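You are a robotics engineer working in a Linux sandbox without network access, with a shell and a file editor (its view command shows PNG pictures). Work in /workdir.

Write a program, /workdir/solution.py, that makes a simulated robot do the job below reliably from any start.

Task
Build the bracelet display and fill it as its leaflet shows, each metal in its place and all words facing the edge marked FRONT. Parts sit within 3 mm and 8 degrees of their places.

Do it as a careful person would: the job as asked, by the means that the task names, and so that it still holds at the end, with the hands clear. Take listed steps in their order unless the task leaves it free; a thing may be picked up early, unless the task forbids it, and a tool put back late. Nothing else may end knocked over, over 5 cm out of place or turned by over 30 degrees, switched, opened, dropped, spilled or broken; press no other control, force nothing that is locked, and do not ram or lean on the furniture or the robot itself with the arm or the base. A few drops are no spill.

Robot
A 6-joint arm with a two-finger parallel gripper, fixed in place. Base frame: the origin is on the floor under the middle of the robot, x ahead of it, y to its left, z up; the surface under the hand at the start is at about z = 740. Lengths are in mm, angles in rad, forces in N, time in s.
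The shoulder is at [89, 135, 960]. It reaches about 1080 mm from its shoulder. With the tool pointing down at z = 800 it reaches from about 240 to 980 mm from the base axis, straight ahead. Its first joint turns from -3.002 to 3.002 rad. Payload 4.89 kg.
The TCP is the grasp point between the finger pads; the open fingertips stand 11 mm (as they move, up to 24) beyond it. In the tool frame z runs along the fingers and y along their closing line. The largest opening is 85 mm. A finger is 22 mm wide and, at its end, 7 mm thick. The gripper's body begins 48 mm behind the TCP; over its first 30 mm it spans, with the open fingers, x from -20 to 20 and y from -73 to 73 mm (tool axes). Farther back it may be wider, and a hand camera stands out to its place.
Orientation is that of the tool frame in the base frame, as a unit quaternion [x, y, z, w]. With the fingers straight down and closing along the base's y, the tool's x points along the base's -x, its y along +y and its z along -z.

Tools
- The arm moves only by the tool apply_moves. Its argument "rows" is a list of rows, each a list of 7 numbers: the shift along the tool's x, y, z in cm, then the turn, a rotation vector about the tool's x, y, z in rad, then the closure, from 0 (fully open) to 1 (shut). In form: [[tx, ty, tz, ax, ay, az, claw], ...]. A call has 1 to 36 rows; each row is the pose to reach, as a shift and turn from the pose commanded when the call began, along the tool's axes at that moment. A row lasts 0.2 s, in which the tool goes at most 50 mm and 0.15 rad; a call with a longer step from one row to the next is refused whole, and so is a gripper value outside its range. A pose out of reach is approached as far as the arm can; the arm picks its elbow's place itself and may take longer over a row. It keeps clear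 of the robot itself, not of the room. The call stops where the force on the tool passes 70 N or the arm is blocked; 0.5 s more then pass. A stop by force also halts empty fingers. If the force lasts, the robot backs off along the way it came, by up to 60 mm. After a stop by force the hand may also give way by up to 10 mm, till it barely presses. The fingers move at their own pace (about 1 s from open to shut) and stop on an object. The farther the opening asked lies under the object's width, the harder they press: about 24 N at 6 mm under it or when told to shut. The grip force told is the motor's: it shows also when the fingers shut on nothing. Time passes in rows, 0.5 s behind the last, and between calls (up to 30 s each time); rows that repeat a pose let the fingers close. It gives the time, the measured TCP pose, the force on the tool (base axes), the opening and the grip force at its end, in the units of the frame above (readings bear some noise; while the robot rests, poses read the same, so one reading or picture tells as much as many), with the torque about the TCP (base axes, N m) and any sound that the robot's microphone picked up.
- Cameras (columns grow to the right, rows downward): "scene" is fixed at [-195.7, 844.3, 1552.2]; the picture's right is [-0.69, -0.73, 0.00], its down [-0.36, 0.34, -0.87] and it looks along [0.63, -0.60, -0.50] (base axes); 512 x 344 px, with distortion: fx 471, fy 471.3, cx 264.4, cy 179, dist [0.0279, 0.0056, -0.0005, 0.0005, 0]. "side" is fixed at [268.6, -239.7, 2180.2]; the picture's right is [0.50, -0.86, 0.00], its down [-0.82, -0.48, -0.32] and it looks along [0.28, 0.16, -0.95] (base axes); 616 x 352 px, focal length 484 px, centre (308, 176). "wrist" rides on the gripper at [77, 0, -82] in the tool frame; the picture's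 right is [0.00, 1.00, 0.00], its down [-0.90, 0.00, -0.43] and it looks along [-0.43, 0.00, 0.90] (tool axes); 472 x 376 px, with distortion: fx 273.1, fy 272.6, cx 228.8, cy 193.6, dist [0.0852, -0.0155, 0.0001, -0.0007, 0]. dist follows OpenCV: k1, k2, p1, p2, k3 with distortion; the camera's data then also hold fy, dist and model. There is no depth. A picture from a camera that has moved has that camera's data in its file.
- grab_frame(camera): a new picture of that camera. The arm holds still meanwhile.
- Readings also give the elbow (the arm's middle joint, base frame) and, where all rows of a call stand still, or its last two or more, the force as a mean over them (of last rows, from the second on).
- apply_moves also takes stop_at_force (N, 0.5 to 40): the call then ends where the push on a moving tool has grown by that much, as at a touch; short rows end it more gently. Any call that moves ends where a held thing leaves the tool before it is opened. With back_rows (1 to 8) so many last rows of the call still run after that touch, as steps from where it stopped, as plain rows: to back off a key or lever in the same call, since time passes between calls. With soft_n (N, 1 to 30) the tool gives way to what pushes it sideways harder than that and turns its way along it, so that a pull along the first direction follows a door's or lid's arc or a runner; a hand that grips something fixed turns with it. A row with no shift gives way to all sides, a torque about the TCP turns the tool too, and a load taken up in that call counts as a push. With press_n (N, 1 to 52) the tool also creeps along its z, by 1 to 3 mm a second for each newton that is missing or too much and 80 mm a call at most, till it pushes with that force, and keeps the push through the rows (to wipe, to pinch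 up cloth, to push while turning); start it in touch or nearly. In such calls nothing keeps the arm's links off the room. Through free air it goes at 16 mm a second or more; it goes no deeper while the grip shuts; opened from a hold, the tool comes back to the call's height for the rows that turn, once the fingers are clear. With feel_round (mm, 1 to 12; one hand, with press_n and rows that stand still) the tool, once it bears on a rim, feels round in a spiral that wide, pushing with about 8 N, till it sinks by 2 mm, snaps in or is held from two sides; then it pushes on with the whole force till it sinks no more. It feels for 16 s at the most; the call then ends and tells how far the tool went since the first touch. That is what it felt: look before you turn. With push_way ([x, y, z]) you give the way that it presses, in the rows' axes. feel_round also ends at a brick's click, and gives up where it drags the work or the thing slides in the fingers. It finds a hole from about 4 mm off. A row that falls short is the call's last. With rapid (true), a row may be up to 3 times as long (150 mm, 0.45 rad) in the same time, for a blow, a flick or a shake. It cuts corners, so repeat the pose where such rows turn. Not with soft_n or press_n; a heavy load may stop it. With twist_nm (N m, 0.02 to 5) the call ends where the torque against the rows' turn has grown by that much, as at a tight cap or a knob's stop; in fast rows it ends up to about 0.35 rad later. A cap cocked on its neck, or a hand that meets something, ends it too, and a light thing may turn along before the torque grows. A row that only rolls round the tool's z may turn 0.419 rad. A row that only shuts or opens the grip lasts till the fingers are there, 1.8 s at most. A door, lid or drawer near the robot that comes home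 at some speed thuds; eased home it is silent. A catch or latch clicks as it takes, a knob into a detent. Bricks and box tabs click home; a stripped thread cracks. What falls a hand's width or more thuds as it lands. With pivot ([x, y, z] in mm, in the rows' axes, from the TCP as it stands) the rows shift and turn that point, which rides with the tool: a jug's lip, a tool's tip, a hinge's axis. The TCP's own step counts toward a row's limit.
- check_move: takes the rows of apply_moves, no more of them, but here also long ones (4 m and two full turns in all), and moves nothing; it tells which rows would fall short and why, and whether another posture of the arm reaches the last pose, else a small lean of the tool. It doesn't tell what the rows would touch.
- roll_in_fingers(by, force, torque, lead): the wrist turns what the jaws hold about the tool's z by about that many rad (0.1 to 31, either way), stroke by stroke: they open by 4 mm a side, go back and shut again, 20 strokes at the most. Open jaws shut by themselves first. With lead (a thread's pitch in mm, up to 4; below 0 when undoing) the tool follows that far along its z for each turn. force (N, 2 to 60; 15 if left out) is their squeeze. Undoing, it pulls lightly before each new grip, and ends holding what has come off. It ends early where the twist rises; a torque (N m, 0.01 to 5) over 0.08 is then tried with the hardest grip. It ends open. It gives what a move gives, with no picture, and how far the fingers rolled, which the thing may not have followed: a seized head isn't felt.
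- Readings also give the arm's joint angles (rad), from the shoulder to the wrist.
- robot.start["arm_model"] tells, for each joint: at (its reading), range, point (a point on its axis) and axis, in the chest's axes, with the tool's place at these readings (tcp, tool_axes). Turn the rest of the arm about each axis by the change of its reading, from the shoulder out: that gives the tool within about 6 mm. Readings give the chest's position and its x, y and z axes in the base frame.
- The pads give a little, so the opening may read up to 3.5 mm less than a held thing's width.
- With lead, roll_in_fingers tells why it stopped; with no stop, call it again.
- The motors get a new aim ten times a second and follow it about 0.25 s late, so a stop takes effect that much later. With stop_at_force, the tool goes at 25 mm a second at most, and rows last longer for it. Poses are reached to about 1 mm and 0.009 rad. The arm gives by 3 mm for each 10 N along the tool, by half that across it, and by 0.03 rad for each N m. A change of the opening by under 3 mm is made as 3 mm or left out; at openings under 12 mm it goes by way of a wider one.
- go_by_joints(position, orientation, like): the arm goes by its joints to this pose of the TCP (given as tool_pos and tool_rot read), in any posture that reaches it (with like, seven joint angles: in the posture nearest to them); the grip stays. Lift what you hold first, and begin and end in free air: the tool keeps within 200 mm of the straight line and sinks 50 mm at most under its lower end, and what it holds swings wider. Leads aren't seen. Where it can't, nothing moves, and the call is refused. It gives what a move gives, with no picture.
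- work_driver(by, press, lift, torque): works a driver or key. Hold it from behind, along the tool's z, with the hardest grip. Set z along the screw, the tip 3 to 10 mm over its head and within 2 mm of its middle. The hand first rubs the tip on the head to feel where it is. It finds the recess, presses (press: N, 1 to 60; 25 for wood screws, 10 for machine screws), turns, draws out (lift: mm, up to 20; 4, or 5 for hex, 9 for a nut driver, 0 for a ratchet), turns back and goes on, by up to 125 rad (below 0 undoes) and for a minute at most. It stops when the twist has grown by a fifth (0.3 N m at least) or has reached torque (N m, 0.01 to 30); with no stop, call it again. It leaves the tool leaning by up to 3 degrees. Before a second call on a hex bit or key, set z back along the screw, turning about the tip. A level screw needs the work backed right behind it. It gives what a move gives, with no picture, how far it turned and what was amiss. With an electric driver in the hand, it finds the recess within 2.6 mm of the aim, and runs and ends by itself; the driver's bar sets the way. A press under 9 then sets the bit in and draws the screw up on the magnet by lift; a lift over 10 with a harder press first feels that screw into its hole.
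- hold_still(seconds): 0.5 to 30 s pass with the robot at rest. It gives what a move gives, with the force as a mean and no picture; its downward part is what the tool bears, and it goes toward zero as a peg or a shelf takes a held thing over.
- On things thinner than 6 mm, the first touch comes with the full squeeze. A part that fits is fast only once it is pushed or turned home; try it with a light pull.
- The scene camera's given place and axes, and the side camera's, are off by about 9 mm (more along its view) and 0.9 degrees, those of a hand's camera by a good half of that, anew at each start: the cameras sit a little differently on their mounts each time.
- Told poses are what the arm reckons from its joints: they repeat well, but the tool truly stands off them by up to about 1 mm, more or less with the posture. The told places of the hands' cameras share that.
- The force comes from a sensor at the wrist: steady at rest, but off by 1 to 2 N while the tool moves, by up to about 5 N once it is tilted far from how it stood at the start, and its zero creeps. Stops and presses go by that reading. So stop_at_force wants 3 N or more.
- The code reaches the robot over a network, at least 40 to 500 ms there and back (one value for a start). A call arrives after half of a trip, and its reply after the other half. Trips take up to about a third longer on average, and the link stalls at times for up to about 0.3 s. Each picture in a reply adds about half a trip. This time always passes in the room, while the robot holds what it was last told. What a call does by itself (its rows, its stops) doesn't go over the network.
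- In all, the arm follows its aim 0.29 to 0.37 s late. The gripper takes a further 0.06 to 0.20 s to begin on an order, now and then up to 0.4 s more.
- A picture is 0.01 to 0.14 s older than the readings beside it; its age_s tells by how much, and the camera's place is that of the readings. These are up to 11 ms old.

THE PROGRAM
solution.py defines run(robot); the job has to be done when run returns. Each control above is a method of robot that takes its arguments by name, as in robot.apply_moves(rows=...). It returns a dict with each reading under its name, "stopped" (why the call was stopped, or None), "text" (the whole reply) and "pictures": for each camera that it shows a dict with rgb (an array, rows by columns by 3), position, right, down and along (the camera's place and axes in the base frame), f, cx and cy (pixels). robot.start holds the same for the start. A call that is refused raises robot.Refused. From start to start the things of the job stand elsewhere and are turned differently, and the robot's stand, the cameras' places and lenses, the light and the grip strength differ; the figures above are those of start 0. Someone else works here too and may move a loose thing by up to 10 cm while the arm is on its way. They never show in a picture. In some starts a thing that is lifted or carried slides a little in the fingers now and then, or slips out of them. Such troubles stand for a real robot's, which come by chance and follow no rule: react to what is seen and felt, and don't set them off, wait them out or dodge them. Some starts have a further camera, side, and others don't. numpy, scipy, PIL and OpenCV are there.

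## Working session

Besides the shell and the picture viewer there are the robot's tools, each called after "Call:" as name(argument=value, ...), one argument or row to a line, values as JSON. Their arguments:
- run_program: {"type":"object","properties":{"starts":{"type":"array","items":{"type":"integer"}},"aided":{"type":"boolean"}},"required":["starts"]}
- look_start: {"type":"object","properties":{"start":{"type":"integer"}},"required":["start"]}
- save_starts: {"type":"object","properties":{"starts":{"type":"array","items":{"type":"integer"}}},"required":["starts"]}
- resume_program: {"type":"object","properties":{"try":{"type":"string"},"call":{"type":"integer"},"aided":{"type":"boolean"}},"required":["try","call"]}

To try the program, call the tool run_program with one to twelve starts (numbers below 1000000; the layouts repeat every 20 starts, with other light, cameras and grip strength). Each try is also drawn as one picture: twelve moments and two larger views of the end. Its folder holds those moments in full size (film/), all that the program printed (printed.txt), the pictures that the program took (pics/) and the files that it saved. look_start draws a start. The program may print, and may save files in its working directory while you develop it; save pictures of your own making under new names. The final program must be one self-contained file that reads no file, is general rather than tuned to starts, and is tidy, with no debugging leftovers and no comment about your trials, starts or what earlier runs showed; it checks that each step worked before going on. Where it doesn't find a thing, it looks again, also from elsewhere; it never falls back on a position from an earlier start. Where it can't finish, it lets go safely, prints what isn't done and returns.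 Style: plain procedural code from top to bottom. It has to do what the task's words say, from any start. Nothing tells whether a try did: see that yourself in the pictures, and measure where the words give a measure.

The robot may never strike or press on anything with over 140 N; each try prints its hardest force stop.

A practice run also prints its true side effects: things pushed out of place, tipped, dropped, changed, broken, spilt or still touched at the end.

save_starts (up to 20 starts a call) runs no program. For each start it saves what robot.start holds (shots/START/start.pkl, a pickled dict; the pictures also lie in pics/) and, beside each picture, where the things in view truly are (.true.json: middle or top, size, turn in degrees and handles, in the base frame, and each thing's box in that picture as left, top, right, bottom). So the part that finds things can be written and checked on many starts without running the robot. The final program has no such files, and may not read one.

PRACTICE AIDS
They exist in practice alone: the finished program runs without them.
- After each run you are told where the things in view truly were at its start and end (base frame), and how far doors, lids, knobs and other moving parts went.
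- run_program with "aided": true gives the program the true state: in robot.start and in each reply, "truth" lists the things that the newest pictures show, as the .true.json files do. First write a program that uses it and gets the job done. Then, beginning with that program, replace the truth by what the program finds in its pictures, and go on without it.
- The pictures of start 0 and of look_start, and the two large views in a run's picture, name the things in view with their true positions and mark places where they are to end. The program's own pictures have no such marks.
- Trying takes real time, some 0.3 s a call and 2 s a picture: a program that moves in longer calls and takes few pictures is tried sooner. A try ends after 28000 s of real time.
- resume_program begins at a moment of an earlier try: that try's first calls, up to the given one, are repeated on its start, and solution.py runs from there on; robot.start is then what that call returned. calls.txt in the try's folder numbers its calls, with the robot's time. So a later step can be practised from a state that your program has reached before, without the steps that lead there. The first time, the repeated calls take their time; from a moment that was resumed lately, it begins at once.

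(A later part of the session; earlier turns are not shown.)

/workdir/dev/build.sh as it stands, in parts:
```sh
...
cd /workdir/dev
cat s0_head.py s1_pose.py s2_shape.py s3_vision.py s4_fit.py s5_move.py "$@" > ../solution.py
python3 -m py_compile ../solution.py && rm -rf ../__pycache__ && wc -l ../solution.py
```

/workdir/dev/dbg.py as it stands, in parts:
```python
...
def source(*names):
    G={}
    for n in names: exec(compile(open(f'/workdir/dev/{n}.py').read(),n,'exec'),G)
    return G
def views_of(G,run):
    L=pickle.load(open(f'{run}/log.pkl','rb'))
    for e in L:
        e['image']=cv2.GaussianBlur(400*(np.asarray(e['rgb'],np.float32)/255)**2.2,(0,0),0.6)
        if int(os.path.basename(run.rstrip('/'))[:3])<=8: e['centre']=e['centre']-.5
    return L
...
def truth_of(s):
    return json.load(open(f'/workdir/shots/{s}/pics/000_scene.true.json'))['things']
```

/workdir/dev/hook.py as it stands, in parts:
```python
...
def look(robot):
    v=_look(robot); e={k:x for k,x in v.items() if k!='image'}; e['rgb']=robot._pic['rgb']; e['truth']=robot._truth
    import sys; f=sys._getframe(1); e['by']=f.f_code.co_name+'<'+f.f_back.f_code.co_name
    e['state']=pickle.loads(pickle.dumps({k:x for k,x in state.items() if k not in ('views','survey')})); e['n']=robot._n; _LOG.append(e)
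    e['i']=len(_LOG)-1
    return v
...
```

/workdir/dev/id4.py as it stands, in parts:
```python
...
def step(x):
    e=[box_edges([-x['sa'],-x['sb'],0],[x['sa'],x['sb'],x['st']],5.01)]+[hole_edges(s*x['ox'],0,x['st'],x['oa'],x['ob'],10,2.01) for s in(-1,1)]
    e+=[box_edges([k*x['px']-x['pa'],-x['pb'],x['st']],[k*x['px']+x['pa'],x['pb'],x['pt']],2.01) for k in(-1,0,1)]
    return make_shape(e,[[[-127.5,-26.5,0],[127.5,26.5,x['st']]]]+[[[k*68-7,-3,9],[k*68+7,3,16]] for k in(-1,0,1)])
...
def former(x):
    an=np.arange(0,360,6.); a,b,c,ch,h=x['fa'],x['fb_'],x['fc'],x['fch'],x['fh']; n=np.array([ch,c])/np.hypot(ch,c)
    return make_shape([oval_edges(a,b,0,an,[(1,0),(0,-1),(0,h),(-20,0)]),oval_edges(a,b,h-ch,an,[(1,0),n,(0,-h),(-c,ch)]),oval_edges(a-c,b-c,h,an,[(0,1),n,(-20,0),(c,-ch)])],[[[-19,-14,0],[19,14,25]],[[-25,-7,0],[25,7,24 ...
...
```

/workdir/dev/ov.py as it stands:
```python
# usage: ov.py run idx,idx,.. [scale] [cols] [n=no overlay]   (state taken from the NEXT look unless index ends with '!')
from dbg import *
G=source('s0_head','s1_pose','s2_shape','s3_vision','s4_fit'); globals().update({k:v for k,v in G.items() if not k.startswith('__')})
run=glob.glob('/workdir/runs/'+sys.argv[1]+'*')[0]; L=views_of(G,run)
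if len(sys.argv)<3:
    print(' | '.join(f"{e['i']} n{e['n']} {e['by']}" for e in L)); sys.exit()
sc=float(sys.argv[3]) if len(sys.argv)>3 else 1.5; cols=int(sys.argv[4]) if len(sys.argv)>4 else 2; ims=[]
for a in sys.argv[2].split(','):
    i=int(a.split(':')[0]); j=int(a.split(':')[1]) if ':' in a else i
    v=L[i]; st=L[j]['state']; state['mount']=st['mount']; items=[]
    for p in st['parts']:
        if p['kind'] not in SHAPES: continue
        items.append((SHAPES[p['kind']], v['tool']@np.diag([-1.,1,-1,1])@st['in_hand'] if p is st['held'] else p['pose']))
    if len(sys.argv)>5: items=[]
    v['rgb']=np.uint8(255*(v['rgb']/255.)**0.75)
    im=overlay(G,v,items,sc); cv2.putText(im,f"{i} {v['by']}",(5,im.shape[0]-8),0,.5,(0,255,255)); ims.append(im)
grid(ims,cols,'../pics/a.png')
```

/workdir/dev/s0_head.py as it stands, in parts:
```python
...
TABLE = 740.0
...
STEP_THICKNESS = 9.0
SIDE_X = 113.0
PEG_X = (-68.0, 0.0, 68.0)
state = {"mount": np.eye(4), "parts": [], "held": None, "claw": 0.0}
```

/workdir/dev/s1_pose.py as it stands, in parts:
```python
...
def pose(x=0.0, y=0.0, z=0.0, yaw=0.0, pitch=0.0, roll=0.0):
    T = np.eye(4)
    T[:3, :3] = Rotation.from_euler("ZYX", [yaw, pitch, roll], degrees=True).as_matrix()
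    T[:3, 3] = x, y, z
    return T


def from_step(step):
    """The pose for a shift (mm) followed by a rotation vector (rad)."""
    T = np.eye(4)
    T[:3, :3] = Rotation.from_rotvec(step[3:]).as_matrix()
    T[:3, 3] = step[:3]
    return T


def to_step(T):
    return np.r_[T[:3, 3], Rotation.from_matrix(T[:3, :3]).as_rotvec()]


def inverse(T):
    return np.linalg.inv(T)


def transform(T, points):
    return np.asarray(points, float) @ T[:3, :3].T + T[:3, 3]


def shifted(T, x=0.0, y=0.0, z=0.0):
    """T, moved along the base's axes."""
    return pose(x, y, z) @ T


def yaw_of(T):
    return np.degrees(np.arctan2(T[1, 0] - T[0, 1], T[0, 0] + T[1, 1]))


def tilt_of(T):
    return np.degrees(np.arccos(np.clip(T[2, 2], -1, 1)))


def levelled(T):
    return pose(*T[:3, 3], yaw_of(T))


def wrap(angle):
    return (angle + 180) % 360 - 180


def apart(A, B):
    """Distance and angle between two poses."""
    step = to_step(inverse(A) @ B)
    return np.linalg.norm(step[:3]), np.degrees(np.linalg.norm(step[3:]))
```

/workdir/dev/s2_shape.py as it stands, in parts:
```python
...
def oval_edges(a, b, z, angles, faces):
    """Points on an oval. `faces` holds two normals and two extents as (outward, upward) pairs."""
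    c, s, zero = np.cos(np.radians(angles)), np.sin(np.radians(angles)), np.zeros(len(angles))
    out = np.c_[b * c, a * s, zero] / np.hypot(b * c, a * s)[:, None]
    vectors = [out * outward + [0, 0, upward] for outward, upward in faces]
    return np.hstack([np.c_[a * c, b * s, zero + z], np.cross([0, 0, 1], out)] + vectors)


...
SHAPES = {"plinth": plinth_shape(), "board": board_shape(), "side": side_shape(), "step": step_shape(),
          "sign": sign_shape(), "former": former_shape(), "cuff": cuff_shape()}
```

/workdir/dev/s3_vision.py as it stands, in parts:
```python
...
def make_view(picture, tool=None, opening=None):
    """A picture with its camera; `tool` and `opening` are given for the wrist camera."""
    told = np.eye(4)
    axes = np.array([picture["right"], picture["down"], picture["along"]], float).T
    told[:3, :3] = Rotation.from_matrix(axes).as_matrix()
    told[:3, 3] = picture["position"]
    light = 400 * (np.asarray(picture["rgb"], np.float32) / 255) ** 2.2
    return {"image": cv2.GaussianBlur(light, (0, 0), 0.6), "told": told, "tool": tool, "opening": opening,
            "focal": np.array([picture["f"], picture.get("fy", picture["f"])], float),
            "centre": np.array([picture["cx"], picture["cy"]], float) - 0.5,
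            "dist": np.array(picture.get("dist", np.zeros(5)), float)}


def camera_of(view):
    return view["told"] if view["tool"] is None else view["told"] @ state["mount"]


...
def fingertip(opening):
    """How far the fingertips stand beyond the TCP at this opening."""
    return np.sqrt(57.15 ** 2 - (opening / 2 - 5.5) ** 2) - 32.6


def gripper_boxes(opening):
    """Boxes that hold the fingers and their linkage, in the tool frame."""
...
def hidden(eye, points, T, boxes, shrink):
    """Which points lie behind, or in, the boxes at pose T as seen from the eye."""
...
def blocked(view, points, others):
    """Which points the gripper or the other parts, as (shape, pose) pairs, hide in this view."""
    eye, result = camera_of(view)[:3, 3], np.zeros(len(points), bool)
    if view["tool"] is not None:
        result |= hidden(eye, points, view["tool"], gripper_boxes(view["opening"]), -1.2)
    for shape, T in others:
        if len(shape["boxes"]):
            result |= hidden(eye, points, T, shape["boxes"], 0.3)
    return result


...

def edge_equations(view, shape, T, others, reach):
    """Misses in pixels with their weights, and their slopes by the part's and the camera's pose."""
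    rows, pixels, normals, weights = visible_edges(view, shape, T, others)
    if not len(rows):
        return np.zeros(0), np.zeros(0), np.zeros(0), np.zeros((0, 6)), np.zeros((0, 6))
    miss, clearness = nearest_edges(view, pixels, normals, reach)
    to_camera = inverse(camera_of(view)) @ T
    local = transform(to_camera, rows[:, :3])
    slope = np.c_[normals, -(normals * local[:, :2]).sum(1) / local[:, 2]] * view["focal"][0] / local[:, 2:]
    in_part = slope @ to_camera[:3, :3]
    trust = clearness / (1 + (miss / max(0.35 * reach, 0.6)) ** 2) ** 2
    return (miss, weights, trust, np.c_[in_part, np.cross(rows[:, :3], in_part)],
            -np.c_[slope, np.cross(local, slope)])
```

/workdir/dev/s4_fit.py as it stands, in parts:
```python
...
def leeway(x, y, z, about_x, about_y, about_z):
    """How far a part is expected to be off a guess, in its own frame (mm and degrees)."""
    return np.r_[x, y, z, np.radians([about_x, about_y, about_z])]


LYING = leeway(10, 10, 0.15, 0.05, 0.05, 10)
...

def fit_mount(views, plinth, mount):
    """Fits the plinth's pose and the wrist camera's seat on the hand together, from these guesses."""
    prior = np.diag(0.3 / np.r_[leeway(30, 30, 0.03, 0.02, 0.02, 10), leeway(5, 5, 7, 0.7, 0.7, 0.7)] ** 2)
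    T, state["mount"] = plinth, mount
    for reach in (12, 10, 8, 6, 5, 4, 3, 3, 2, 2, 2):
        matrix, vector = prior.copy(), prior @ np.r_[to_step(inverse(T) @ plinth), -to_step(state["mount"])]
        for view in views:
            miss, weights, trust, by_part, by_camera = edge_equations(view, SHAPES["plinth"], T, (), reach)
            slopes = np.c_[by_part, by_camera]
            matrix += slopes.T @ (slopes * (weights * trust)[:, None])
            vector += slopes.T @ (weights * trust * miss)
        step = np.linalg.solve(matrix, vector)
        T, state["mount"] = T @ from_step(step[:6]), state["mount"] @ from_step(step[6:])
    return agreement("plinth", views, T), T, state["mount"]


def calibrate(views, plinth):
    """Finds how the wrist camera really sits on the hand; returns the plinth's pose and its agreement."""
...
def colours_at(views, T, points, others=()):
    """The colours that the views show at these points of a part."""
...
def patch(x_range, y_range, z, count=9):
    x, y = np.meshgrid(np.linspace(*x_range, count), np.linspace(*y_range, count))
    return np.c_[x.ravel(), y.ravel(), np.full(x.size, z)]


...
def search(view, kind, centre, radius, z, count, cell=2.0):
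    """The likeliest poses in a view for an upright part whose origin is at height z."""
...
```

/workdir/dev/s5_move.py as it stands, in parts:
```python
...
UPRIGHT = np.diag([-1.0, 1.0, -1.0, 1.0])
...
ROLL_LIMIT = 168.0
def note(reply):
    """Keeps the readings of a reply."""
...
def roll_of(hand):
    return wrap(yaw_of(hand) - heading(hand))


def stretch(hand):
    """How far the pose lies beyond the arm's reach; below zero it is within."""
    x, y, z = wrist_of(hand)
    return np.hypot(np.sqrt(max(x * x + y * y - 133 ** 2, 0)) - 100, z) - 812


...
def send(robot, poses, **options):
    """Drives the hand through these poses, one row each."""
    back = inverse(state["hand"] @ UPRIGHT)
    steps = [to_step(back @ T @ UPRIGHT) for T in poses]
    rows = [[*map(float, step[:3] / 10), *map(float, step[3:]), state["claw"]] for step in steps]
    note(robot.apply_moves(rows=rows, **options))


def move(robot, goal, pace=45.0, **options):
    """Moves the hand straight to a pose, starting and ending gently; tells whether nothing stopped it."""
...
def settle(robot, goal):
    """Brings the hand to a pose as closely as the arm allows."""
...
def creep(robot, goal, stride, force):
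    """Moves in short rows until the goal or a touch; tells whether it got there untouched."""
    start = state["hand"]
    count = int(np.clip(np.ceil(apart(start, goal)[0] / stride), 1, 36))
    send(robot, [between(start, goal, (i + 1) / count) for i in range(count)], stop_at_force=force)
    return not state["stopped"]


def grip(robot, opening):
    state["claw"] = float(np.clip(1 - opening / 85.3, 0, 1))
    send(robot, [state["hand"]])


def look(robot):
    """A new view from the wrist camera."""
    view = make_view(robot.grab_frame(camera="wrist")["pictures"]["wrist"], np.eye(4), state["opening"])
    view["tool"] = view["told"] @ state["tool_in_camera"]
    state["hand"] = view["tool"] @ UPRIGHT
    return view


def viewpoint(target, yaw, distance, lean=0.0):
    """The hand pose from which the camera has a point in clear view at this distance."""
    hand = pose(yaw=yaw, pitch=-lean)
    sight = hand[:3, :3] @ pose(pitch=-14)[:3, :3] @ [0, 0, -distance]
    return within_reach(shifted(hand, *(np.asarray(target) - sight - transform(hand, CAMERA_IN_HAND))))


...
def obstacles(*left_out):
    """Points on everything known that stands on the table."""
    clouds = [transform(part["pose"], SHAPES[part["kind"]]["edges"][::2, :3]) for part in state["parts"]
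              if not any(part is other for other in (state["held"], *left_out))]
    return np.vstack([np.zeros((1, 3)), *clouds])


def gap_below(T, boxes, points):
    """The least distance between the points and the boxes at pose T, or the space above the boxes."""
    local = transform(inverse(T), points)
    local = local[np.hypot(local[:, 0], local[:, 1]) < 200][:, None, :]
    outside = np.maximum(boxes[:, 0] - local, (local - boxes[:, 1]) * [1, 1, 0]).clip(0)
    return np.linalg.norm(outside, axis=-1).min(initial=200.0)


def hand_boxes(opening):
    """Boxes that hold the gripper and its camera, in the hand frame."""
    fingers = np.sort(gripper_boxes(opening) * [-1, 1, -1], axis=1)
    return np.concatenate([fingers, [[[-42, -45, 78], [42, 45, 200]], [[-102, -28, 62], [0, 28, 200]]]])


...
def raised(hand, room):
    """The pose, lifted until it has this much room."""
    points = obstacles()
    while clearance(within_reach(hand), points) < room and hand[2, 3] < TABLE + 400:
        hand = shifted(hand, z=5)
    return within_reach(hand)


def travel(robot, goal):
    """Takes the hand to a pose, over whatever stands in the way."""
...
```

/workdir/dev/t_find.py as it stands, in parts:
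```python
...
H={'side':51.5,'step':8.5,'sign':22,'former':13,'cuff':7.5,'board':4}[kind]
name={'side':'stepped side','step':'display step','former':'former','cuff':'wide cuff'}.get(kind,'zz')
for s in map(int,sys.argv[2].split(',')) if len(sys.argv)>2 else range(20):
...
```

View /workdir/pics/a.png

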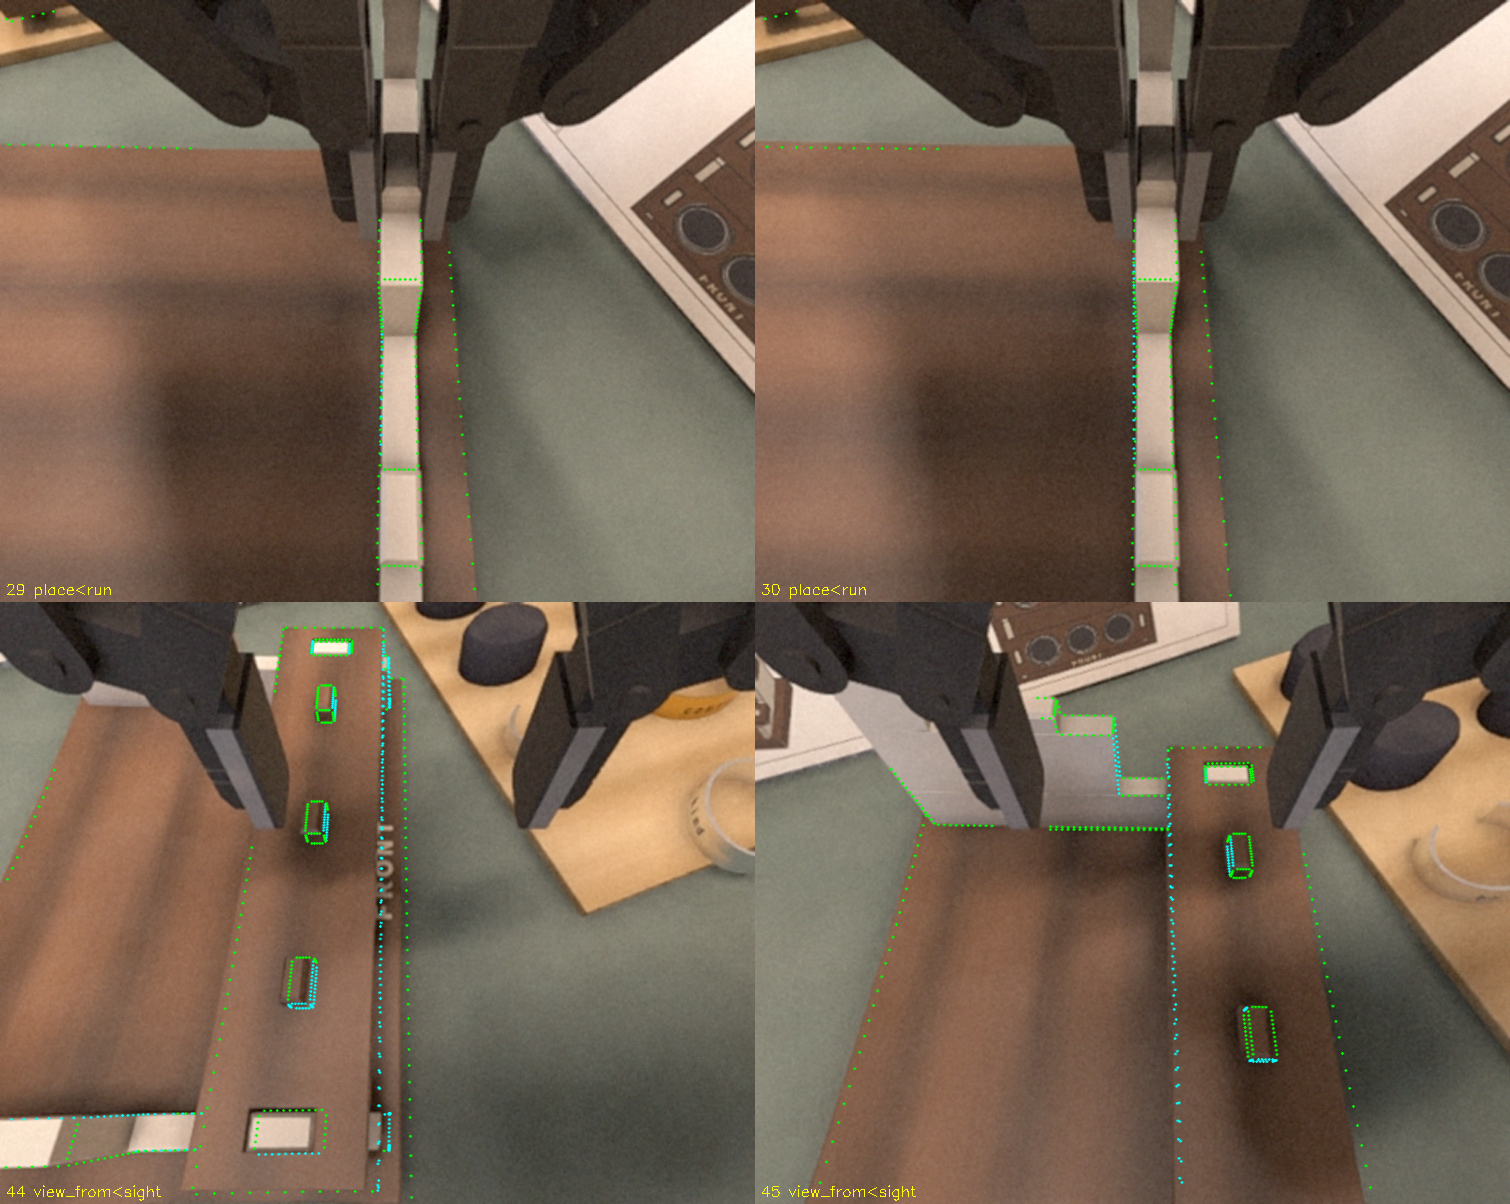

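```bash
cd /workdir/dev
cat > t_lay.py <<'E'
from dbg import *
G=source('s0_head','s1_pose'); globals().update({k:v for k,v in G.items() if not k.startswith('__')})
im=np.full((620,1150,3),255,np.uint8)
for s in range(20):
    tr=truth_of(s); p=[t for t in tr if 'plinth' in t['name']][0]; az=np.degrees(np.arctan2(p['centre'][1],p['centre'][0]))
    F=inverse(pose(*p['centre'],az)); a=round([t for t in tr if t['name']=='stepped side'][0]['yaw']/45)*45
    print(s,round(np.hypot(*p['centre'][:2])),round(az),a,'plinth yaw',round(wrap(p['yaw']-a+90)),'tilted',[(t['name'][:4],t['tilt']) for t in tr if t['tilt']>2])
    for t in tr:
        x,y,_=transform(F,t['centre']); c={'cuff former':(0,0,0),'stepped side':(255,0,0),'display step':(0,150,0),'display plinth':(0,0,255)}.get(t['name'],(0,140,255))
        cv2.circle(im,(int(525-y),int(280-x)),4,c,-1 if t['foot_top_z'][0]>745 else 1)
for y in range(-600,501,100): cv2.line(im,(525-y,0),(525-y,620),(200,200,200)); cv2.putText(im,str(y),(525-y,12),0,.4,0)
for x in range(-300,300,100): cv2.line(im,(0,280-x),(1150,280-x),(200,200,200)); cv2.putText(im,str(x),(0,280-x),0,.4,0)
cv2.imwrite('../pics/a.png',im)
E
python3 t_lay.py
```

```text
0 667 -1 0 plinth yaw -79 tilted []
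1 665 44 45 plinth yaw 4 tilted [('cuff', 11)]
2 691 -10 0 plinth yaw 172 tilted []
3 685 38 45 plinth yaw 66 tilted []
4 646 49 45 plinth yaw 2 tilted [('cuff', 12)]
5 676 45 45 plinth yaw 2 tilted [('alum', 10), ('bras', 9)]
6 672 -9 0 plinth yaw 98 tilted []
7 644 47 45 plinth yaw 1 tilted [('cuff', 14), ('cuff', 14), ('cuff', 13)]
8 671 43 45 plinth yaw 0 tilted [('cuff', 15)]
9 721 44 45 plinth yaw -7 tilted [('cuff', 16)]
10 639 43 45 plinth yaw 3 tilted []
11 679 32 45 plinth yaw 88 tilted []
12 670 39 45 plinth yaw 10 tilted [('cuff', 18), ('cuff', 16), ('cuff', 14)]
13 722 40 45 plinth yaw 6 tilted [('cuff', 14)]
14 671 43 45 plinth yaw 0 tilted [('alum', 13)]
15 661 -2 0 plinth yaw -4 tilted []
16 666 39 45 plinth yaw -85 tilted [('alum', 9), ('cuff', 13)]
17 632 32 45 plinth yaw -93 tilted [('cuff', 14)]
18 707 -44 -45 plinth yaw -103 tilted []
19 654 53 45 plinth yaw 6 tilted [('cuff', 19)]
```

View /workdir/pics/a.png

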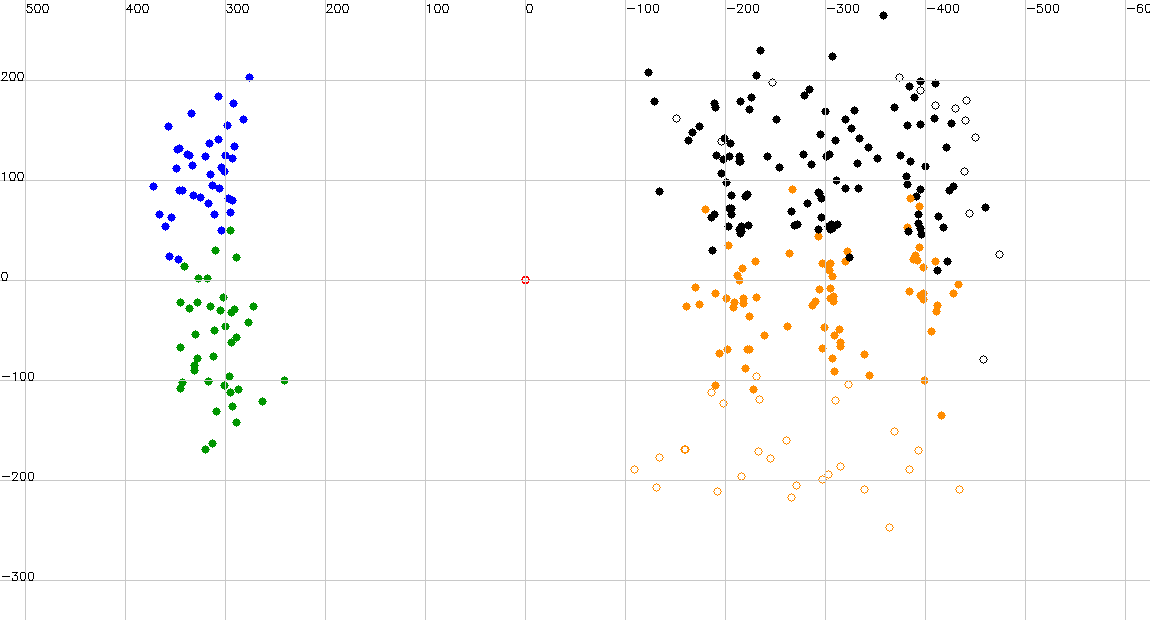

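```bash
cd /workdir/dev; python3 - <<'E'
s=open('s3_vision.py').read()
s=s.replace('''"tool": tool, "opening": opening,''','''"tool": tool, "opening": opening, "held": [],''')
s=s.replace('''        result |= hidden(eye, points, view["tool"], gripper_boxes(view["opening"]), -1.2)
    for shape, T in others:''','''        result |= hidden(eye, points, view["tool"], gripper_boxes(view["opening"] + 2.5), -0.8)
    for shape, T in [*others, *view["held"]]:''')
s=s.replace('''def edge_equations(view, shape, T, others, reach):
    """Misses in pixels with their weights, and their slopes by the part's and the camera's pose."""''','''def edge_equations(view, shape, T, others, reach, frame):
    """Misses in pixels with their weights, and their slopes by a motion of the frame and of the camera."""''')
s=s.replace('''    to_camera = inverse(camera_of(view)) @ T
    local = transform(to_camera, rows[:, :3])
''','''    to_camera, points = inverse(camera_of(view)) @ frame, transform(inverse(frame) @ T, rows[:, :3])
    local = transform(to_camera, points)
''').replace("in_part = slope","in_frame = slope").replace('''    return (miss, weights, trust, np.c_[in_part, np.cross(rows[:, :3], in_part)],
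            -np.c_[slope, np.cross(local, slope)])''','''    return miss, weights, trust, np.c_[in_frame, np.cross(points, in_frame)], -np.c_[slope, np.cross(local, slope)]''')
open('s3_vision.py','w').write(s)
s=open('s4_fit.py').read()
a=s.index('LYING ='); b=s.index('def fit_mount')
s=s[:a]+'''LYING = leeway(15, 15, 1.0, 0.15, 0.15, 15)
LOOSE = leeway(15, 15, 8, 10, 10, 15)
SEATED = leeway(2, 2, 1.0, 0.5, 0.5, 3)


def fit_group(bodies, views, spread, others=(), reaches=(6, 4, 3, 2, 2)):
    """Moves (shape, pose) pairs as one onto the edges in the views; returns the first one's new pose."""
    guess, stiffness = bodies[0][1], np.diag(3.0 / spread ** 2)
    frame = guess
    for reach in reaches:
        moved = [(shape, frame @ inverse(guess) @ T) for shape, T in bodies]
        matrix, vector = stiffness.copy(), stiffness @ to_step(inverse(frame) @ guess)
        for i, (shape, T) in enumerate(moved):
            for view in views:
                miss, weights, trust, slopes, _ = edge_equations(
                    view, shape, T, [*moved[:i], *moved[i + 1:], *others], reach, frame)
                matrix += slopes.T @ (slopes * (weights * trust)[:, None])
                vector += slopes.T @ (weights * trust * miss)
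        frame = frame @ from_step(np.linalg.solve(matrix, vector))
    return frame


def agreement(kind, views, T, others=()):
    """The share of the part's outline, at pose T, that the views confirm."""
    found, total = 0.0, 0.0
    for view in views:
        _, weights, trust, _, _ = edge_equations(view, SHAPES[kind], T, others, 2.5, T)
        found, total = found + weights @ trust, total + weights.sum()
    return found / max(total, 60.0)


def fit(kind, views, guess, spread, others=(), reaches=(6, 4, 3, 2, 2)):
    """The pose that lays a part's edges on the edges in the views, and its agreement with them."""
    T = fit_group([(SHAPES[kind], guess)], views, spread, others, reaches)
    return T, agreement(kind, views, T, others)


'''+s[b:]
s=s.replace('SHAPES["plinth"], T, (), reach)','SHAPES["plinth"], T, (), reach, T)')
open('s4_fit.py','w').write(s)
s=open('s5_move.py').read()
s=s.replace('''    state["hand"] = view["tool"] @ UPRIGHT
    return view''','''    state["hand"] = view["tool"] @ UPRIGHT
    if state["held"]:
        view["held"] = [(SHAPES[state["held"]["kind"]], state["hand"] @ state["in_hand"])]
    return view''')
open('s5_move.py','w').write(s)
s=open('dbg.py').read()
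s=s.replace("        if int(os.path","        e.setdefault('held',[])\n        if int(os.path")
open('dbg.py','w').write(s)
s=open('ov.py').read()
s=s.replace("    if len(sys.argv)>5","    v['held']=[]\n    if len(sys.argv)>5")
open('ov.py','w').write(s)
s=open('hook.py').read()
s=s.replace("if k!='image'}","if k not in ('image','held')}")
open('hook.py','w').write(s)
E
cat > s6_find.py <<'E'


# ---------------------------------------------------------------- finding the parts

COUNT = {"board": 2, "side": 2, "step": 2, "sign": 1, "former": 6, "cuff": 6}
REST_HEIGHT = {"plinth": 0, "board": 0, "side": 24, "step": 18, "sign": 12, "former": 4, "cuff": 4}
CONFIRMED = {"plinth": 0.45, "board": 0.4, "side": 0.42, "step": 0.38, "sign": 0.4, "former": 0.35, "cuff": 0.3}


def parts_of(kind):
    return [part for part in state["parts"] if part["kind"] == kind]


def bodies_of(parts):
    return [(SHAPES[part["kind"]], part["pose"]) for part in parts]


def hiding(*parts):
    """The other known parts, which may hide these."""
    return bodies_of([other for other in state["parts"]
                      if not any(other is part for part in (state["held"], *parts))])


def aim_of(view):
    """The point of the table in the middle of a view."""
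    camera = camera_of(view)
    return camera[:3, 3] + camera[:3, 2] * (TABLE - camera[2, 3]) / camera[2, 2]


def bearing(point):
    return np.degrees(np.arctan2(point[1], point[0]))


def lettering(views, T, points, others):
    """How much the brightness varies over these points of a part, as it does where words stand."""
    colours = colours_at(views, T, points, others)
    return np.std(np.log(colours.mean(1) + 4)) if len(colours) > 30 else 0.0


def looks_right(kind, views, T):
    """Whether the colours and the pose suit a part of this kind."""
    if kind == "former":
        top = colours_at(views, T, patch((-17, 17), (-10, 10), 26, 5), hiding())
        return len(top) > 10 and np.percentile(top.mean(1), 70) < 0.6 * state["plinth_light"]
    if kind == "cuff":
        return all(apart(T, other["pose"])[0] > 35 or other["placed"] for other in parts_of("former"))
    return True


def discover(kind, views):
    """Adds the parts of a kind that the views show and that aren't known yet."""
    fits = []
    for view in views:
        radius = 1.1 * (camera_of(view)[2, 3] - TABLE)
        for _, guess in search(view, kind, aim_of(view), radius, TABLE + REST_HEIGHT[kind], 8):
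            if not any(apart(guess, T)[0] < 8 and score > CONFIRMED[kind] + 0.1 for T, score in fits):
                fits.append(fit(kind, views, guess, LYING if kind == "board" else LOOSE, hiding()))
    for T, score in sorted(fits, key=lambda pair: -pair[1]):
        known = parts_of(kind)
        if (score > CONFIRMED[kind] and len(known) < COUNT[kind] and looks_right(kind, views, T)
                and all(apart(T, other["pose"])[0] > (150 if kind == "board" else 30) for other in known)):
            state["parts"].append({"kind": kind, "pose": T, "placed": False})
            show(f"found {kind} {score:.2f}", T)


def view_from(robot, hand):
    travel(robot, hand)
    return look(robot)


def views_round(robot, spots):
    """Views of spots round the plinth, each as (away from the robot, to its left, turn, distance, lean)."""
    frame = state["workplace"]
    return [view_from(robot, raised(viewpoint(transform(frame, [x, y, 0]), yaw_of(frame) + turn, distance, lean), 20))
            for x, y, turn, distance, lean in spots]


def find_plinth(robot):
    """Finds the plinth and its FRONT, and calibrates the wrist camera on it."""
    scene = make_view(robot.start["pictures"]["scene"])
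    T = search(scene, "plinth", (450, 0), 800, TABLE, 3, 4.0)[0][1]
    views = [view_from(robot, viewpoint(T[:3, 3], bearing(T[:, 3]), 370))]
    T = search(views[0], "plinth", T[:3, 3], 150, TABLE, 1, 3.0)[0][1]
    state["workplace"] = pose(*T[:2, 3], TABLE + 18, bearing(T[:, 3]))
    views += views_round(robot, [(0, -60, 0, 300, 25), (0, -170, 0, 330, 0), (0, -50, -110, 230, 0),
                                 (-40, 0, 0, 190, 0), (0, 50, 90, 230, 0), (0, 170, 0, 330, 0)])
    T, score = calibrate(views, T)
    words = [lettering(views, T @ pose(yaw=turn), patch((-22, 22), (-90, -80), 18, 15), ()) for turn in (0, 180)]
    state["parts"].append({"kind": "plinth", "pose": T @ pose(yaw=180 * np.argmax(words)), "placed": True})
    state["plinth_light"] = np.median(colours_at(views, T, patch((-90, 90), (-70, 70), 18)).mean(1))
    show(f"plinth {score:.2f} {np.round(words, 2)}", state["parts"][0]["pose"])


def sign_face(views, T):
    x, z = np.meshgrid(np.linspace(-100, 100, 60), np.linspace(14, 32, 7))
    facing = [view for view in views if transform(inverse(T), camera_of(view)[:3, 3])[1] < -40]
    return lettering(facing, T, np.c_[x.ravel(), np.full(x.size, -2.5), z.ravel()], ())


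def survey(robot):
    views = views_round(robot, [(-90, 290, 0, 350, 0), (-30, 350, 30, 300, 15), (80, 300, -30, 300, 0)])
    for kind in ("side", "step", "sign", "board"):
        discover(kind, views)
    for sign in parts_of("sign"):
        words = [sign_face(views, sign["pose"] @ pose(yaw=turn)) for turn in (0, 180)]
        sign["pose"] = sign["pose"] @ pose(yaw=180 * np.argmax(words))
        print("sign words", words)
    views = views_round(robot, [(x, y, 0, 260, 0) for x, y in ((130, -210), (-10, -210), (-150, -210),
                                                               (-150, -370), (-10, -370), (130, -370))])
    for kind in ("board", "former", "cuff"):
        discover(kind, views)
    for cuff in parts_of("cuff"):
        rim = oval_edges(29.8, 22.3, 15, np.linspace(130, 410, 40), [])[:, :3]
        colours = np.log(colours_at(views, cuff["pose"], rim, hiding(cuff)) + 2)
        cuff["tint"] = np.median(colours[:, [0, 2]] - colours[:, [1]], axis=0)
    cuffs = sorted(parts_of("cuff"), key=lambda cuff: cuff["tint"][0] - cuff["tint"][1])
    cuffs[2:] = sorted(cuffs[2:], key=lambda cuff: cuff["tint"].sum())
    for i, cuff in enumerate(cuffs):
        cuff["metal"] = ("aluminium", "brass", "copper")[i // 2]
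        show(cuff["metal"] + str(np.round(cuff["tint"], 2)), cuff["pose"])
E
cat > s7_handle.py <<'E'


# ---------------------------------------------------------------- grasping

HEIGHT = {"side": 70, "step": 17, "sign": 44, "former": 26, "cuff": 15}
ENTRY = {"side": 13, "step": 8, "sign": 19, "former": 8, "cuff": 26}
HELD = {"side": leeway(0.5, 4, 4, 5, 0.2, 0.3), "step": leeway(4, 0.5, 3, 0.3, 4, 0.3),
        "sign": leeway(1, 0.5, 3, 0.2, 3, 0.3), "former": leeway(3, 1, 2, 2, 5, 5),
        "cuff": leeway(3, 3, 2, 4, 4, 6)}


def grasps_of(kind):
    """The ways to take a part: the hand's pose in the part's frame, the width there, and a cost."""
    if kind == "side":
        ways = [(22, 44, 90, 10, 0), (22, 44, -90, 10, 10)]
    elif kind == "step":
        ways = [(0, 0.5, yaw, 54, 0) for yaw in (0, 180)]
    elif kind == "sign":
        ways = [(0, 26, yaw, 4, 0) for yaw in (0, 180)]
    elif kind == "former":
        ways = [(0, tip, yaw, 40, cost) for yaw in (0, 180) for tip, cost in ((9, 0), (16, 2))]
    else:
        ways = [(0, tip, turn + side * slant, 2 * np.hypot(30.7 * np.sin(np.radians(slant)),
                                                           23.2 * np.cos(np.radians(slant))), cost + abs(slant - 48) / 8)
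                for turn in (0, 180) for side in (1, -1) for slant in (41, 48, 55) for tip, cost in ((2.5, 0), (9, 3))]
    return [(pose(0, y, tip + fingertip(width), yaw), width, cost) for y, tip, yaw, width, cost in ways]


def leaned_into_reach(hand):
    """The pose, with the hand leaned about the TCP as far as the arm needs to get there."""
    for _ in range(40):
        if max(stretch(hand), stretch(hand @ pose(z=35))) < -3:
            break
        about = pose(*hand[:3, 3], bearing(hand[:, 3]))
        hand = about @ pose(pitch=-1) @ inverse(about) @ hand
    return hand


def grasp_pose(T, grasp, width):
    """The hand's pose for a grasp on a part at pose T."""
    hand = leaned_into_reach((T if tilt_of(T) > 3.5 else levelled(T)) @ grasp)
    tips = transform(hand, [[x, y * (width / 2 + 10), -fingertip(width)] for x in (-11, 11) for y in (-1, 1)])
    return hand @ pose(z=max(TABLE + 1.0 - tips[:, 2].min(), 0))


def turns_of(kind):
    """The turns under which a part looks the same."""
    return (0, 180) if kind in ("step", "former") else (0,)


def room_at(hand, width, points):
    """The room that the hand has round a grasp; far below zero where the wrist can't turn so."""
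    if abs(roll_of(hand)) > ROLL_LIMIT - 5:
        return -100.0
    return gap_below(hand, hand_boxes(width + 7), points)


def best_grasp(part, target):
    """The best grasp for both picking and placing, as (merit, grasp, width)."""
    around, options = obstacles(part), []
    for grasp, width, cost in grasps_of(part["kind"]):
        hand = grasp_pose(part["pose"], grasp, width)
        in_hand = inverse(hand) @ part["pose"]
        there = max(room_at(target @ pose(yaw=turn) @ inverse(in_hand), width, around) for turn in turns_of(part["kind"]))
        room = min(room_at(hand, width, around), there + 1.0)
        options.append((min(room, 5) - 10 * (room < 0.5) - cost, grasp, width, room))
    return max(options, key=lambda option: option[0])


def sight(robot, hand, kind, height):
    """Two views from the sides of the place under a hand pose, with the hand turned as it is there."""
    near = {"side": -10, "step": -50, "sign": -50}.get(kind, 35)
    return [view_from(robot, raised(shifted(hand @ pose(x, y), z=height), 12)) for x, y in ((near, -45), (75, 40))]


def refit(part, views, spread, guesses=()):
    """Fits a part anew; tells whether the views confirm it."""
    fits = [fit(part["kind"], views, T, spread, hiding(part), (10, 6, 4, 3, 2, 2)) for T in (part["pose"], *guesses)]
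    T, score = max(fits, key=lambda pair: pair[1])
    show(f"  refit {part['kind']} {score:.2f}", T, part["pose"])
    if score > CONFIRMED[part["kind"]] - 0.08:
        part["pose"] = T
    return score > CONFIRMED[part["kind"]] - 0.08


def in_hand_view(view):
    """A view in the frame of the hand that took it."""
    return {**view, "told": inverse(view["tool"] @ UPRIGHT) @ view["told"], "tool": UPRIGHT, "held": []}


def check_hold(robot):
    """Looks how the held part sits in the fingers now."""
    kind, before = state["held"]["kind"], state["in_hand"]
    views = [in_hand_view(look(robot))]
    T, score = fit(kind, views, before, HELD[kind], (), (8, 6, 4, 3, 2, 2))
    for drop, pitch in ((4, 0), (9, 0), (3, 8), (3, -8)):
        other, other_score = fit(kind, views, pose(z=-drop, pitch=pitch) @ before, HELD[kind], (), (8, 6, 4, 3, 2, 2))
        if other_score > score + 0.06:
            T, score = other, other_score
    show(f"  hold {score:.2f}", T, before)
    state["in_hand"] = T
    return score


def holding(width):
    return abs(state["opening"] - width) < (3 if width < 20 else 7)


def pick(robot, part, target):
    """Takes a part and lifts it clear; tells whether it is in the hand."""
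    kind = part["kind"]
    _, grasp, width, room = best_grasp(part, target)
    grip(robot, width + (14 if width < 20 else 8))
    hover = HEIGHT[kind] + fingertip(width) - grasp[2, 3] + 12
    views = sight(robot, grasp_pose(part["pose"], grasp, width), kind, hover + 10)
    if not refit(part, views, LOOSE):
        return False
    _, grasp, width, room = best_grasp(part, target)
    print(f"  grasp yaw {yaw_of(grasp):.0f} z {grasp[2, 3]:.0f} room {room:.1f}")
    views.append(view_from(robot, grasp_pose(part["pose"], grasp, width) @ pose(z=hover)))
    if agreement(kind, views[-1:], part["pose"], hiding(part)) < 0.15 or not refit(part, views, LOOSE):
        return False
    hand = grasp_pose(part["pose"], grasp, width)
    settle(robot, hand @ pose(z=hover - 8))
    if not creep(robot, hand, 2.5, 5):
        print("  touched on the way down", state["hand"][2, 3] - hand[2, 3])
        move(robot, hand @ pose(z=hover), 10)
        return False
    grip(robot, 0)
    if not holding(width):
        print("  width", state["opening"], width)
        grip(robot, width + 10)
        move(robot, hand @ pose(z=hover), 10)
        return False
    state.update(held=part, in_hand=inverse(state["hand"]) @ part["pose"], width=width)
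    check_hold(robot)
    creep(robot, state["hand"] @ pose(z=20), 2.5, 12)
    return holding(width)


# ---------------------------------------------------------------- placing

def display():
    return [part for part in state["parts"] if part["placed"]]


def follow_display(views):
    """Moves the plinth and all that is on it to where the views show them."""
    parts = display()
    motion = fit_group(bodies_of(parts), views, LYING, hiding(*parts), (10, 6, 4, 2, 2)) @ inverse(parts[0]["pose"])
    show("  display", motion @ parts[0]["pose"], parts[0]["pose"])
    for part in parts:
        part["pose"] = motion @ part["pose"]


def seat_of(job):
    """Where a part has to go, by where the parts that carry it really are."""
    plinth = display()[0]["pose"]
    target, carriers = levelled(plinth) @ job["place"], [other["part"] for other in job["on"]]
    if len(carriers) == 2:
        left, right = (transform(part["pose"], [0, *(job["place"][1:3, 3] - [0, 18])]) for part in carriers)
        target = pose(*(left + right) / 2, bearing(right - left))
    elif carriers:
        T = carriers[0]["pose"]
        T = levelled(T) @ pose(yaw=180 * (abs(wrap(yaw_of(T) - yaw_of(plinth))) > 90))
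        target = T @ inverse(job["on"][0]["place"]) @ job["place"]
    return shifted(target, z=plinth[2, 3] + job["place"][2, 3] - target[2, 3])


def insert(robot, job):
    """Lowers the held part into its place; tells whether it went home."""
    kind, width = state["held"]["kind"], state["width"]
    around = obstacles()
    turn = max((pose(yaw=turn) for turn in turns_of(kind)), key=lambda turn: (
        min(room_at(seat_of(job) @ turn @ inverse(state["in_hand"]), width, around), 5)
        - abs(roll_of(seat_of(job) @ turn @ inverse(state["in_hand"]))) / 500))
    views = sight(robot, seat_of(job) @ turn @ inverse(state["in_hand"]), kind, ENTRY[kind] + 20)
    follow_display(views)
    for carrier in job["on"]:
        refit(carrier["part"], views, SEATED)
    target = seat_of(job) @ turn
    travel(robot, shifted(target, z=ENTRY[kind] + 14) @ inverse(state["in_hand"]))
    if not holding(width):
        return False
    check_hold(robot)
    hand = target @ inverse(state["in_hand"])
    settle(robot, shifted(hand, z=ENTRY[kind] + 4))
    creep(robot, shifted(hand, z=-3), 1.0, 4)
    show("  down " + str(state["stopped"])[:18], state["hand"], hand)
    check_hold(robot)
    above = (state["hand"] @ state["in_hand"])[2, 3] - target[2, 3]
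    if above > 2.5:
        send(robot, [state["hand"]] * 2, press_n=10, feel_round=3)
        show("  felt " + str(state["stopped"])[:60], state["hand"], hand)
        check_hold(robot)
        above = (state["hand"] @ state["in_hand"])[2, 3] - target[2, 3]
    if above > 2.5:
        move(robot, shifted(state["hand"], z=ENTRY[kind] + 10), 5)
    return above <= 2.5


def release(robot):
    part = state["held"]
    part["pose"] = state["hand"] @ state["in_hand"]
    grip(robot, state["opening"] + 8)
    state["held"] = None
    move(robot, state["hand"] @ pose(z=35), 8)


def do_job(robot, job):
    kind = job["kind"]
    for attempt in range(2):
        loose = [part for part in parts_of(kind) if not part["placed"] and part.get("metal") == job["metal"]]
        if not loose:
            return False
        part = max(loose, key=lambda part: best_grasp(part, seat_of(job))[0])
        show(f"== {kind} {job['metal']} {job['place'][:3, 3]}", part["pose"])
        if not pick(robot, part, seat_of(job)):
            if state["held"]:
                return False
            continue
        if not any(holding(state["width"]) and insert(robot, job) for _ in range(2)):
            return False
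        hand = state["hand"]
        release(robot)
        views = sight(robot, hand, kind, 40)
        follow_display(views)
        refit(part, views, LOOSE)
        part["placed"], job["part"] = True, part
        show("  placed", part["pose"], display()[0]["pose"] @ job["place"])
        return True


def leaflet():
    """The leaflet's steps: each part's kind, metal and place, and the parts that carry it."""
    def job(kind, place, on=(), metal=None):
        return {"kind": kind, "place": place, "on": list(on), "metal": metal, "part": None}
    sides = [job("side", pose(x, 0, 18)) for x in (-SIDE_X, SIDE_X)]
    steps = [job("step", pose(0, y, z), sides) for y, z in ((-57.5, 44), (22.5, 80))]
    formers = [job("former", step["place"] @ pose(x, 0, STEP_THICKNESS), [step]) for step in steps for x in PEG_X]
    metals = ("aluminium", "brass", "copper", "copper", "aluminium", "brass")
    cuffs = [job("cuff", former["place"], [former], metal) for former, metal in zip(formers, metals)]
    return sides + steps + formers + sorted(cuffs, key=lambda cuff: cuff["metal"]) + [job("sign", pose(0, 74.6, 115), sides)]


def run(robot):
    note(robot.start)
    first = make_view(robot.start["pictures"]["wrist"], state["hand"] @ UPRIGHT, 85)
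    state["tool_in_camera"] = inverse(first["told"]) @ first["tool"]
    find_plinth(robot)
    survey(robot)
    for job in leaflet():
        if not do_job(robot, job):
            print("FAILED", job["kind"], state["opening"], state["stopped"])
            views_round(robot, [(0, 0, 0, 350, 0)])
            return
    views_round(robot, [(0, 0, 0, 300, 0)])
    print("done")
E
cat >> hook.py <<'E'
_dbg=open('dbg.txt','w')
def show(name, T, ref=None):
    if ref is not None:
        D=inverse(ref)@T
        if abs(yaw_of(D))>150: D=D@pose(yaw=180)
        T=D; name+=' d'
    e=Rotation.from_matrix(T[:3,:3]).as_euler('ZYX',degrees=True)
    print(f"[{len(_LOG)-1}]",name,'%.1f %.1f %.1f | %.1f %.1f %.1f'%(*T[:3,3],*e),file=_dbg); _dbg.flush()
_print=print
def print(*a,**k):
    if 'file' in k: return _print(*a,**k)
    _print(*a,file=_dbg); _dbg.flush()
    if not str(a[0]).startswith((' ','sign w')): _print(*a)
E
sed -i 's/s5_move.py "\$@"/s5_move.py s6_find.py s7_handle.py "$@"/' build.sh; ./build.sh hook.py
```

```text
1085 ../solution.py
```

Call:
run_program(
  starts=[0,3],
)

```text
start 0: the program ran to its end; ended at 490 s after 321 calls; force stops 0; side effects: none; picture: runs/010_start0/film.png
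truly, at the start (base frame, mm): display plinth middle [667.0, -17.0, 749.0], turned -169.0 degrees; stepped side middle [758.0, 305.0, 815.0], turned -8.0 degrees; cuff former middle [715.0, -235.0, 761.0], turned -90.0 degrees; aluminium wide cuff middle [573.0, -235.0, 755.0], turned -90.0 degrees; stepped side middle [799.0, 299.0, 815.0], turned -8.0 degrees; cuff former middle [715.0, -325.0, 761.0], turned -90.0 degrees; brass wide cuff middle [563.0, -359.0, 755.0], turned -123.0 degrees; cuff former middle [720.0, -432.0, 761.0], turned 9.0 degrees; cuff former middle [813.0, -447.0, 761.0], turned -25.0 degrees; display step middle [647.0, 319.0, 766.0], turned -98.0 degrees; cuff former middle [785.0, -235.0, 761.0], turned -90.0 degrees; copper wide cuff middle [643.0, -415.0, 755.0], turned -90.0 degrees; display step middle [567.0, 330.0, 766.0], turned -98.0 degrees; cuff former middle [785.0, -325.0, 761.0], turned -90.0 degrees; aluminium wide cuff middle [643.0, -235.0, 755.0], turned -90.0 degrees; brass wide cuff middle [643.0, -325.0, 755.0], turned -90.0 degrees
truly, at the end (base frame, mm): display plinth middle [667.0, -14.0, 749.0], turned -169.0 degrees; stepped side middle [778.0, 7.0, 809.0], turned -169.0 degrees; cuff former middle [715.0, -235.0, 761.0], turned -90.0 degrees; aluminium wide cuff middle [573.0, -235.0, 755.0], turned -90.0 degrees; stepped side middle [557.0, -37.0, 809.0], turned -168.0 degrees; cuff former middle [783.0, -367.0, 761.0], turned -91.0 degrees; brass wide cuff middle [563.0, -359.0, 755.0], turned -123.0 degrees; cuff former middle [720.0, -432.0, 761.0], turned 9.0 degrees; cuff former middle [813.0, -447.0, 761.0], turned -25.0 degrees; display step middle [672.0, -37.0, 828.0], turned 11.0 degrees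; cuff former middle [724.0, 55.0, 806.0], turned -168.0 degrees; copper wide cuff middle [643.0, -415.0, 755.0], turned -90.0 degrees; display step middle [657.0, 41.0, 792.0], turned -169.0 degrees; cuff former middle [657.0, 42.0, 806.0], turned -168.0 degrees; aluminium wide cuff middle [643.0, -235.0, 755.0], turned -90.0 degrees; brass wide cuff middle [643.0, -325.0, 755.0], turned -90.0 degrees
FAILED former 47.7 None
cpu 31

start 3: the program ran to its end; ended at 182 s after 96 calls; force stops 0; side effects: none; picture: runs/010_start3/film.png
truly, at the start (base frame, mm): display plinth middle [538.0, 424.0, 749.0], turned 21.0 degrees; stepped side middle [396.0, 748.0, 815.0], turned 46.0 degrees; cuff former middle [743.0, 336.0, 761.0], turned -46.0 degrees; aluminium wide cuff middle [664.0, 189.0, 755.0], turned -179.0 degrees; stepped side middle [425.0, 778.0, 815.0], turned 46.0 degrees; cuff former middle [806.0, 271.0, 761.0], turned -46.0 degrees; brass wide cuff middle [648.0, 40.0, 747.0], turned -158.0 degrees; cuff former middle [868.0, 206.0, 761.0], turned -46.0 degrees; cuff former middle [928.0, 242.0, 761.0], turned 47.0 degrees; display step middle [318.0, 667.0, 766.0], turned -44.0 degrees; cuff former middle [794.0, 384.0, 761.0], turned -46.0 degrees; copper wide cuff middle [816.0, 156.0, 755.0], turned -46.0 degrees; display step middle [262.0, 610.0, 766.0], turned -44.0 degrees; cuff former middle [856.0, 319.0, 761.0], turned -46.0 degrees; aluminium wide cuff middle [691.0, 286.0, 755.0], turned -46.0 degrees; brass wide cuff middle [754.0, 221.0, 755.0], turned -46.0 degrees
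truly, at the end (base frame, mm): display plinth middle [538.0, 424.0, 749.0], turned 21.0 degrees; stepped side middle [433.0, 383.0, 809.0], turned 22.0 degrees; cuff former middle [743.0, 336.0, 761.0], turned -46.0 degrees; aluminium wide cuff middle [664.0, 189.0, 755.0], turned -179.0 degrees; stepped side middle [425.0, 778.0, 815.0], turned 46.0 degrees; cuff former middle [806.0, 271.0, 761.0], turned -46.0 degrees; brass wide cuff middle [648.0, 40.0, 747.0], turned -158.0 degrees; cuff former middle [868.0, 206.0, 761.0], turned -46.0 degrees; cuff former middle [928.0, 242.0, 761.0], turned 47.0 degrees; display step middle [318.0, 667.0, 766.0], turned -44.0 degrees; cuff former middle [794.0, 384.0, 761.0], turned -46.0 degrees; copper wide cuff middle [816.0, 156.0, 755.0], turned -46.0 degrees; display step middle [262.0, 610.0, 766.0], turned -44.0 degrees; cuff former middle [856.0, 319.0, 761.0], turned -46.0 degrees; aluminium wide cuff middle [691.0, 286.0, 755.0], turned -46.0 degrees; brass wide cuff middle [754.0, 221.0, 755.0], turned -46.0 degrees
FAILED side 24.4 None
cpu 24
```

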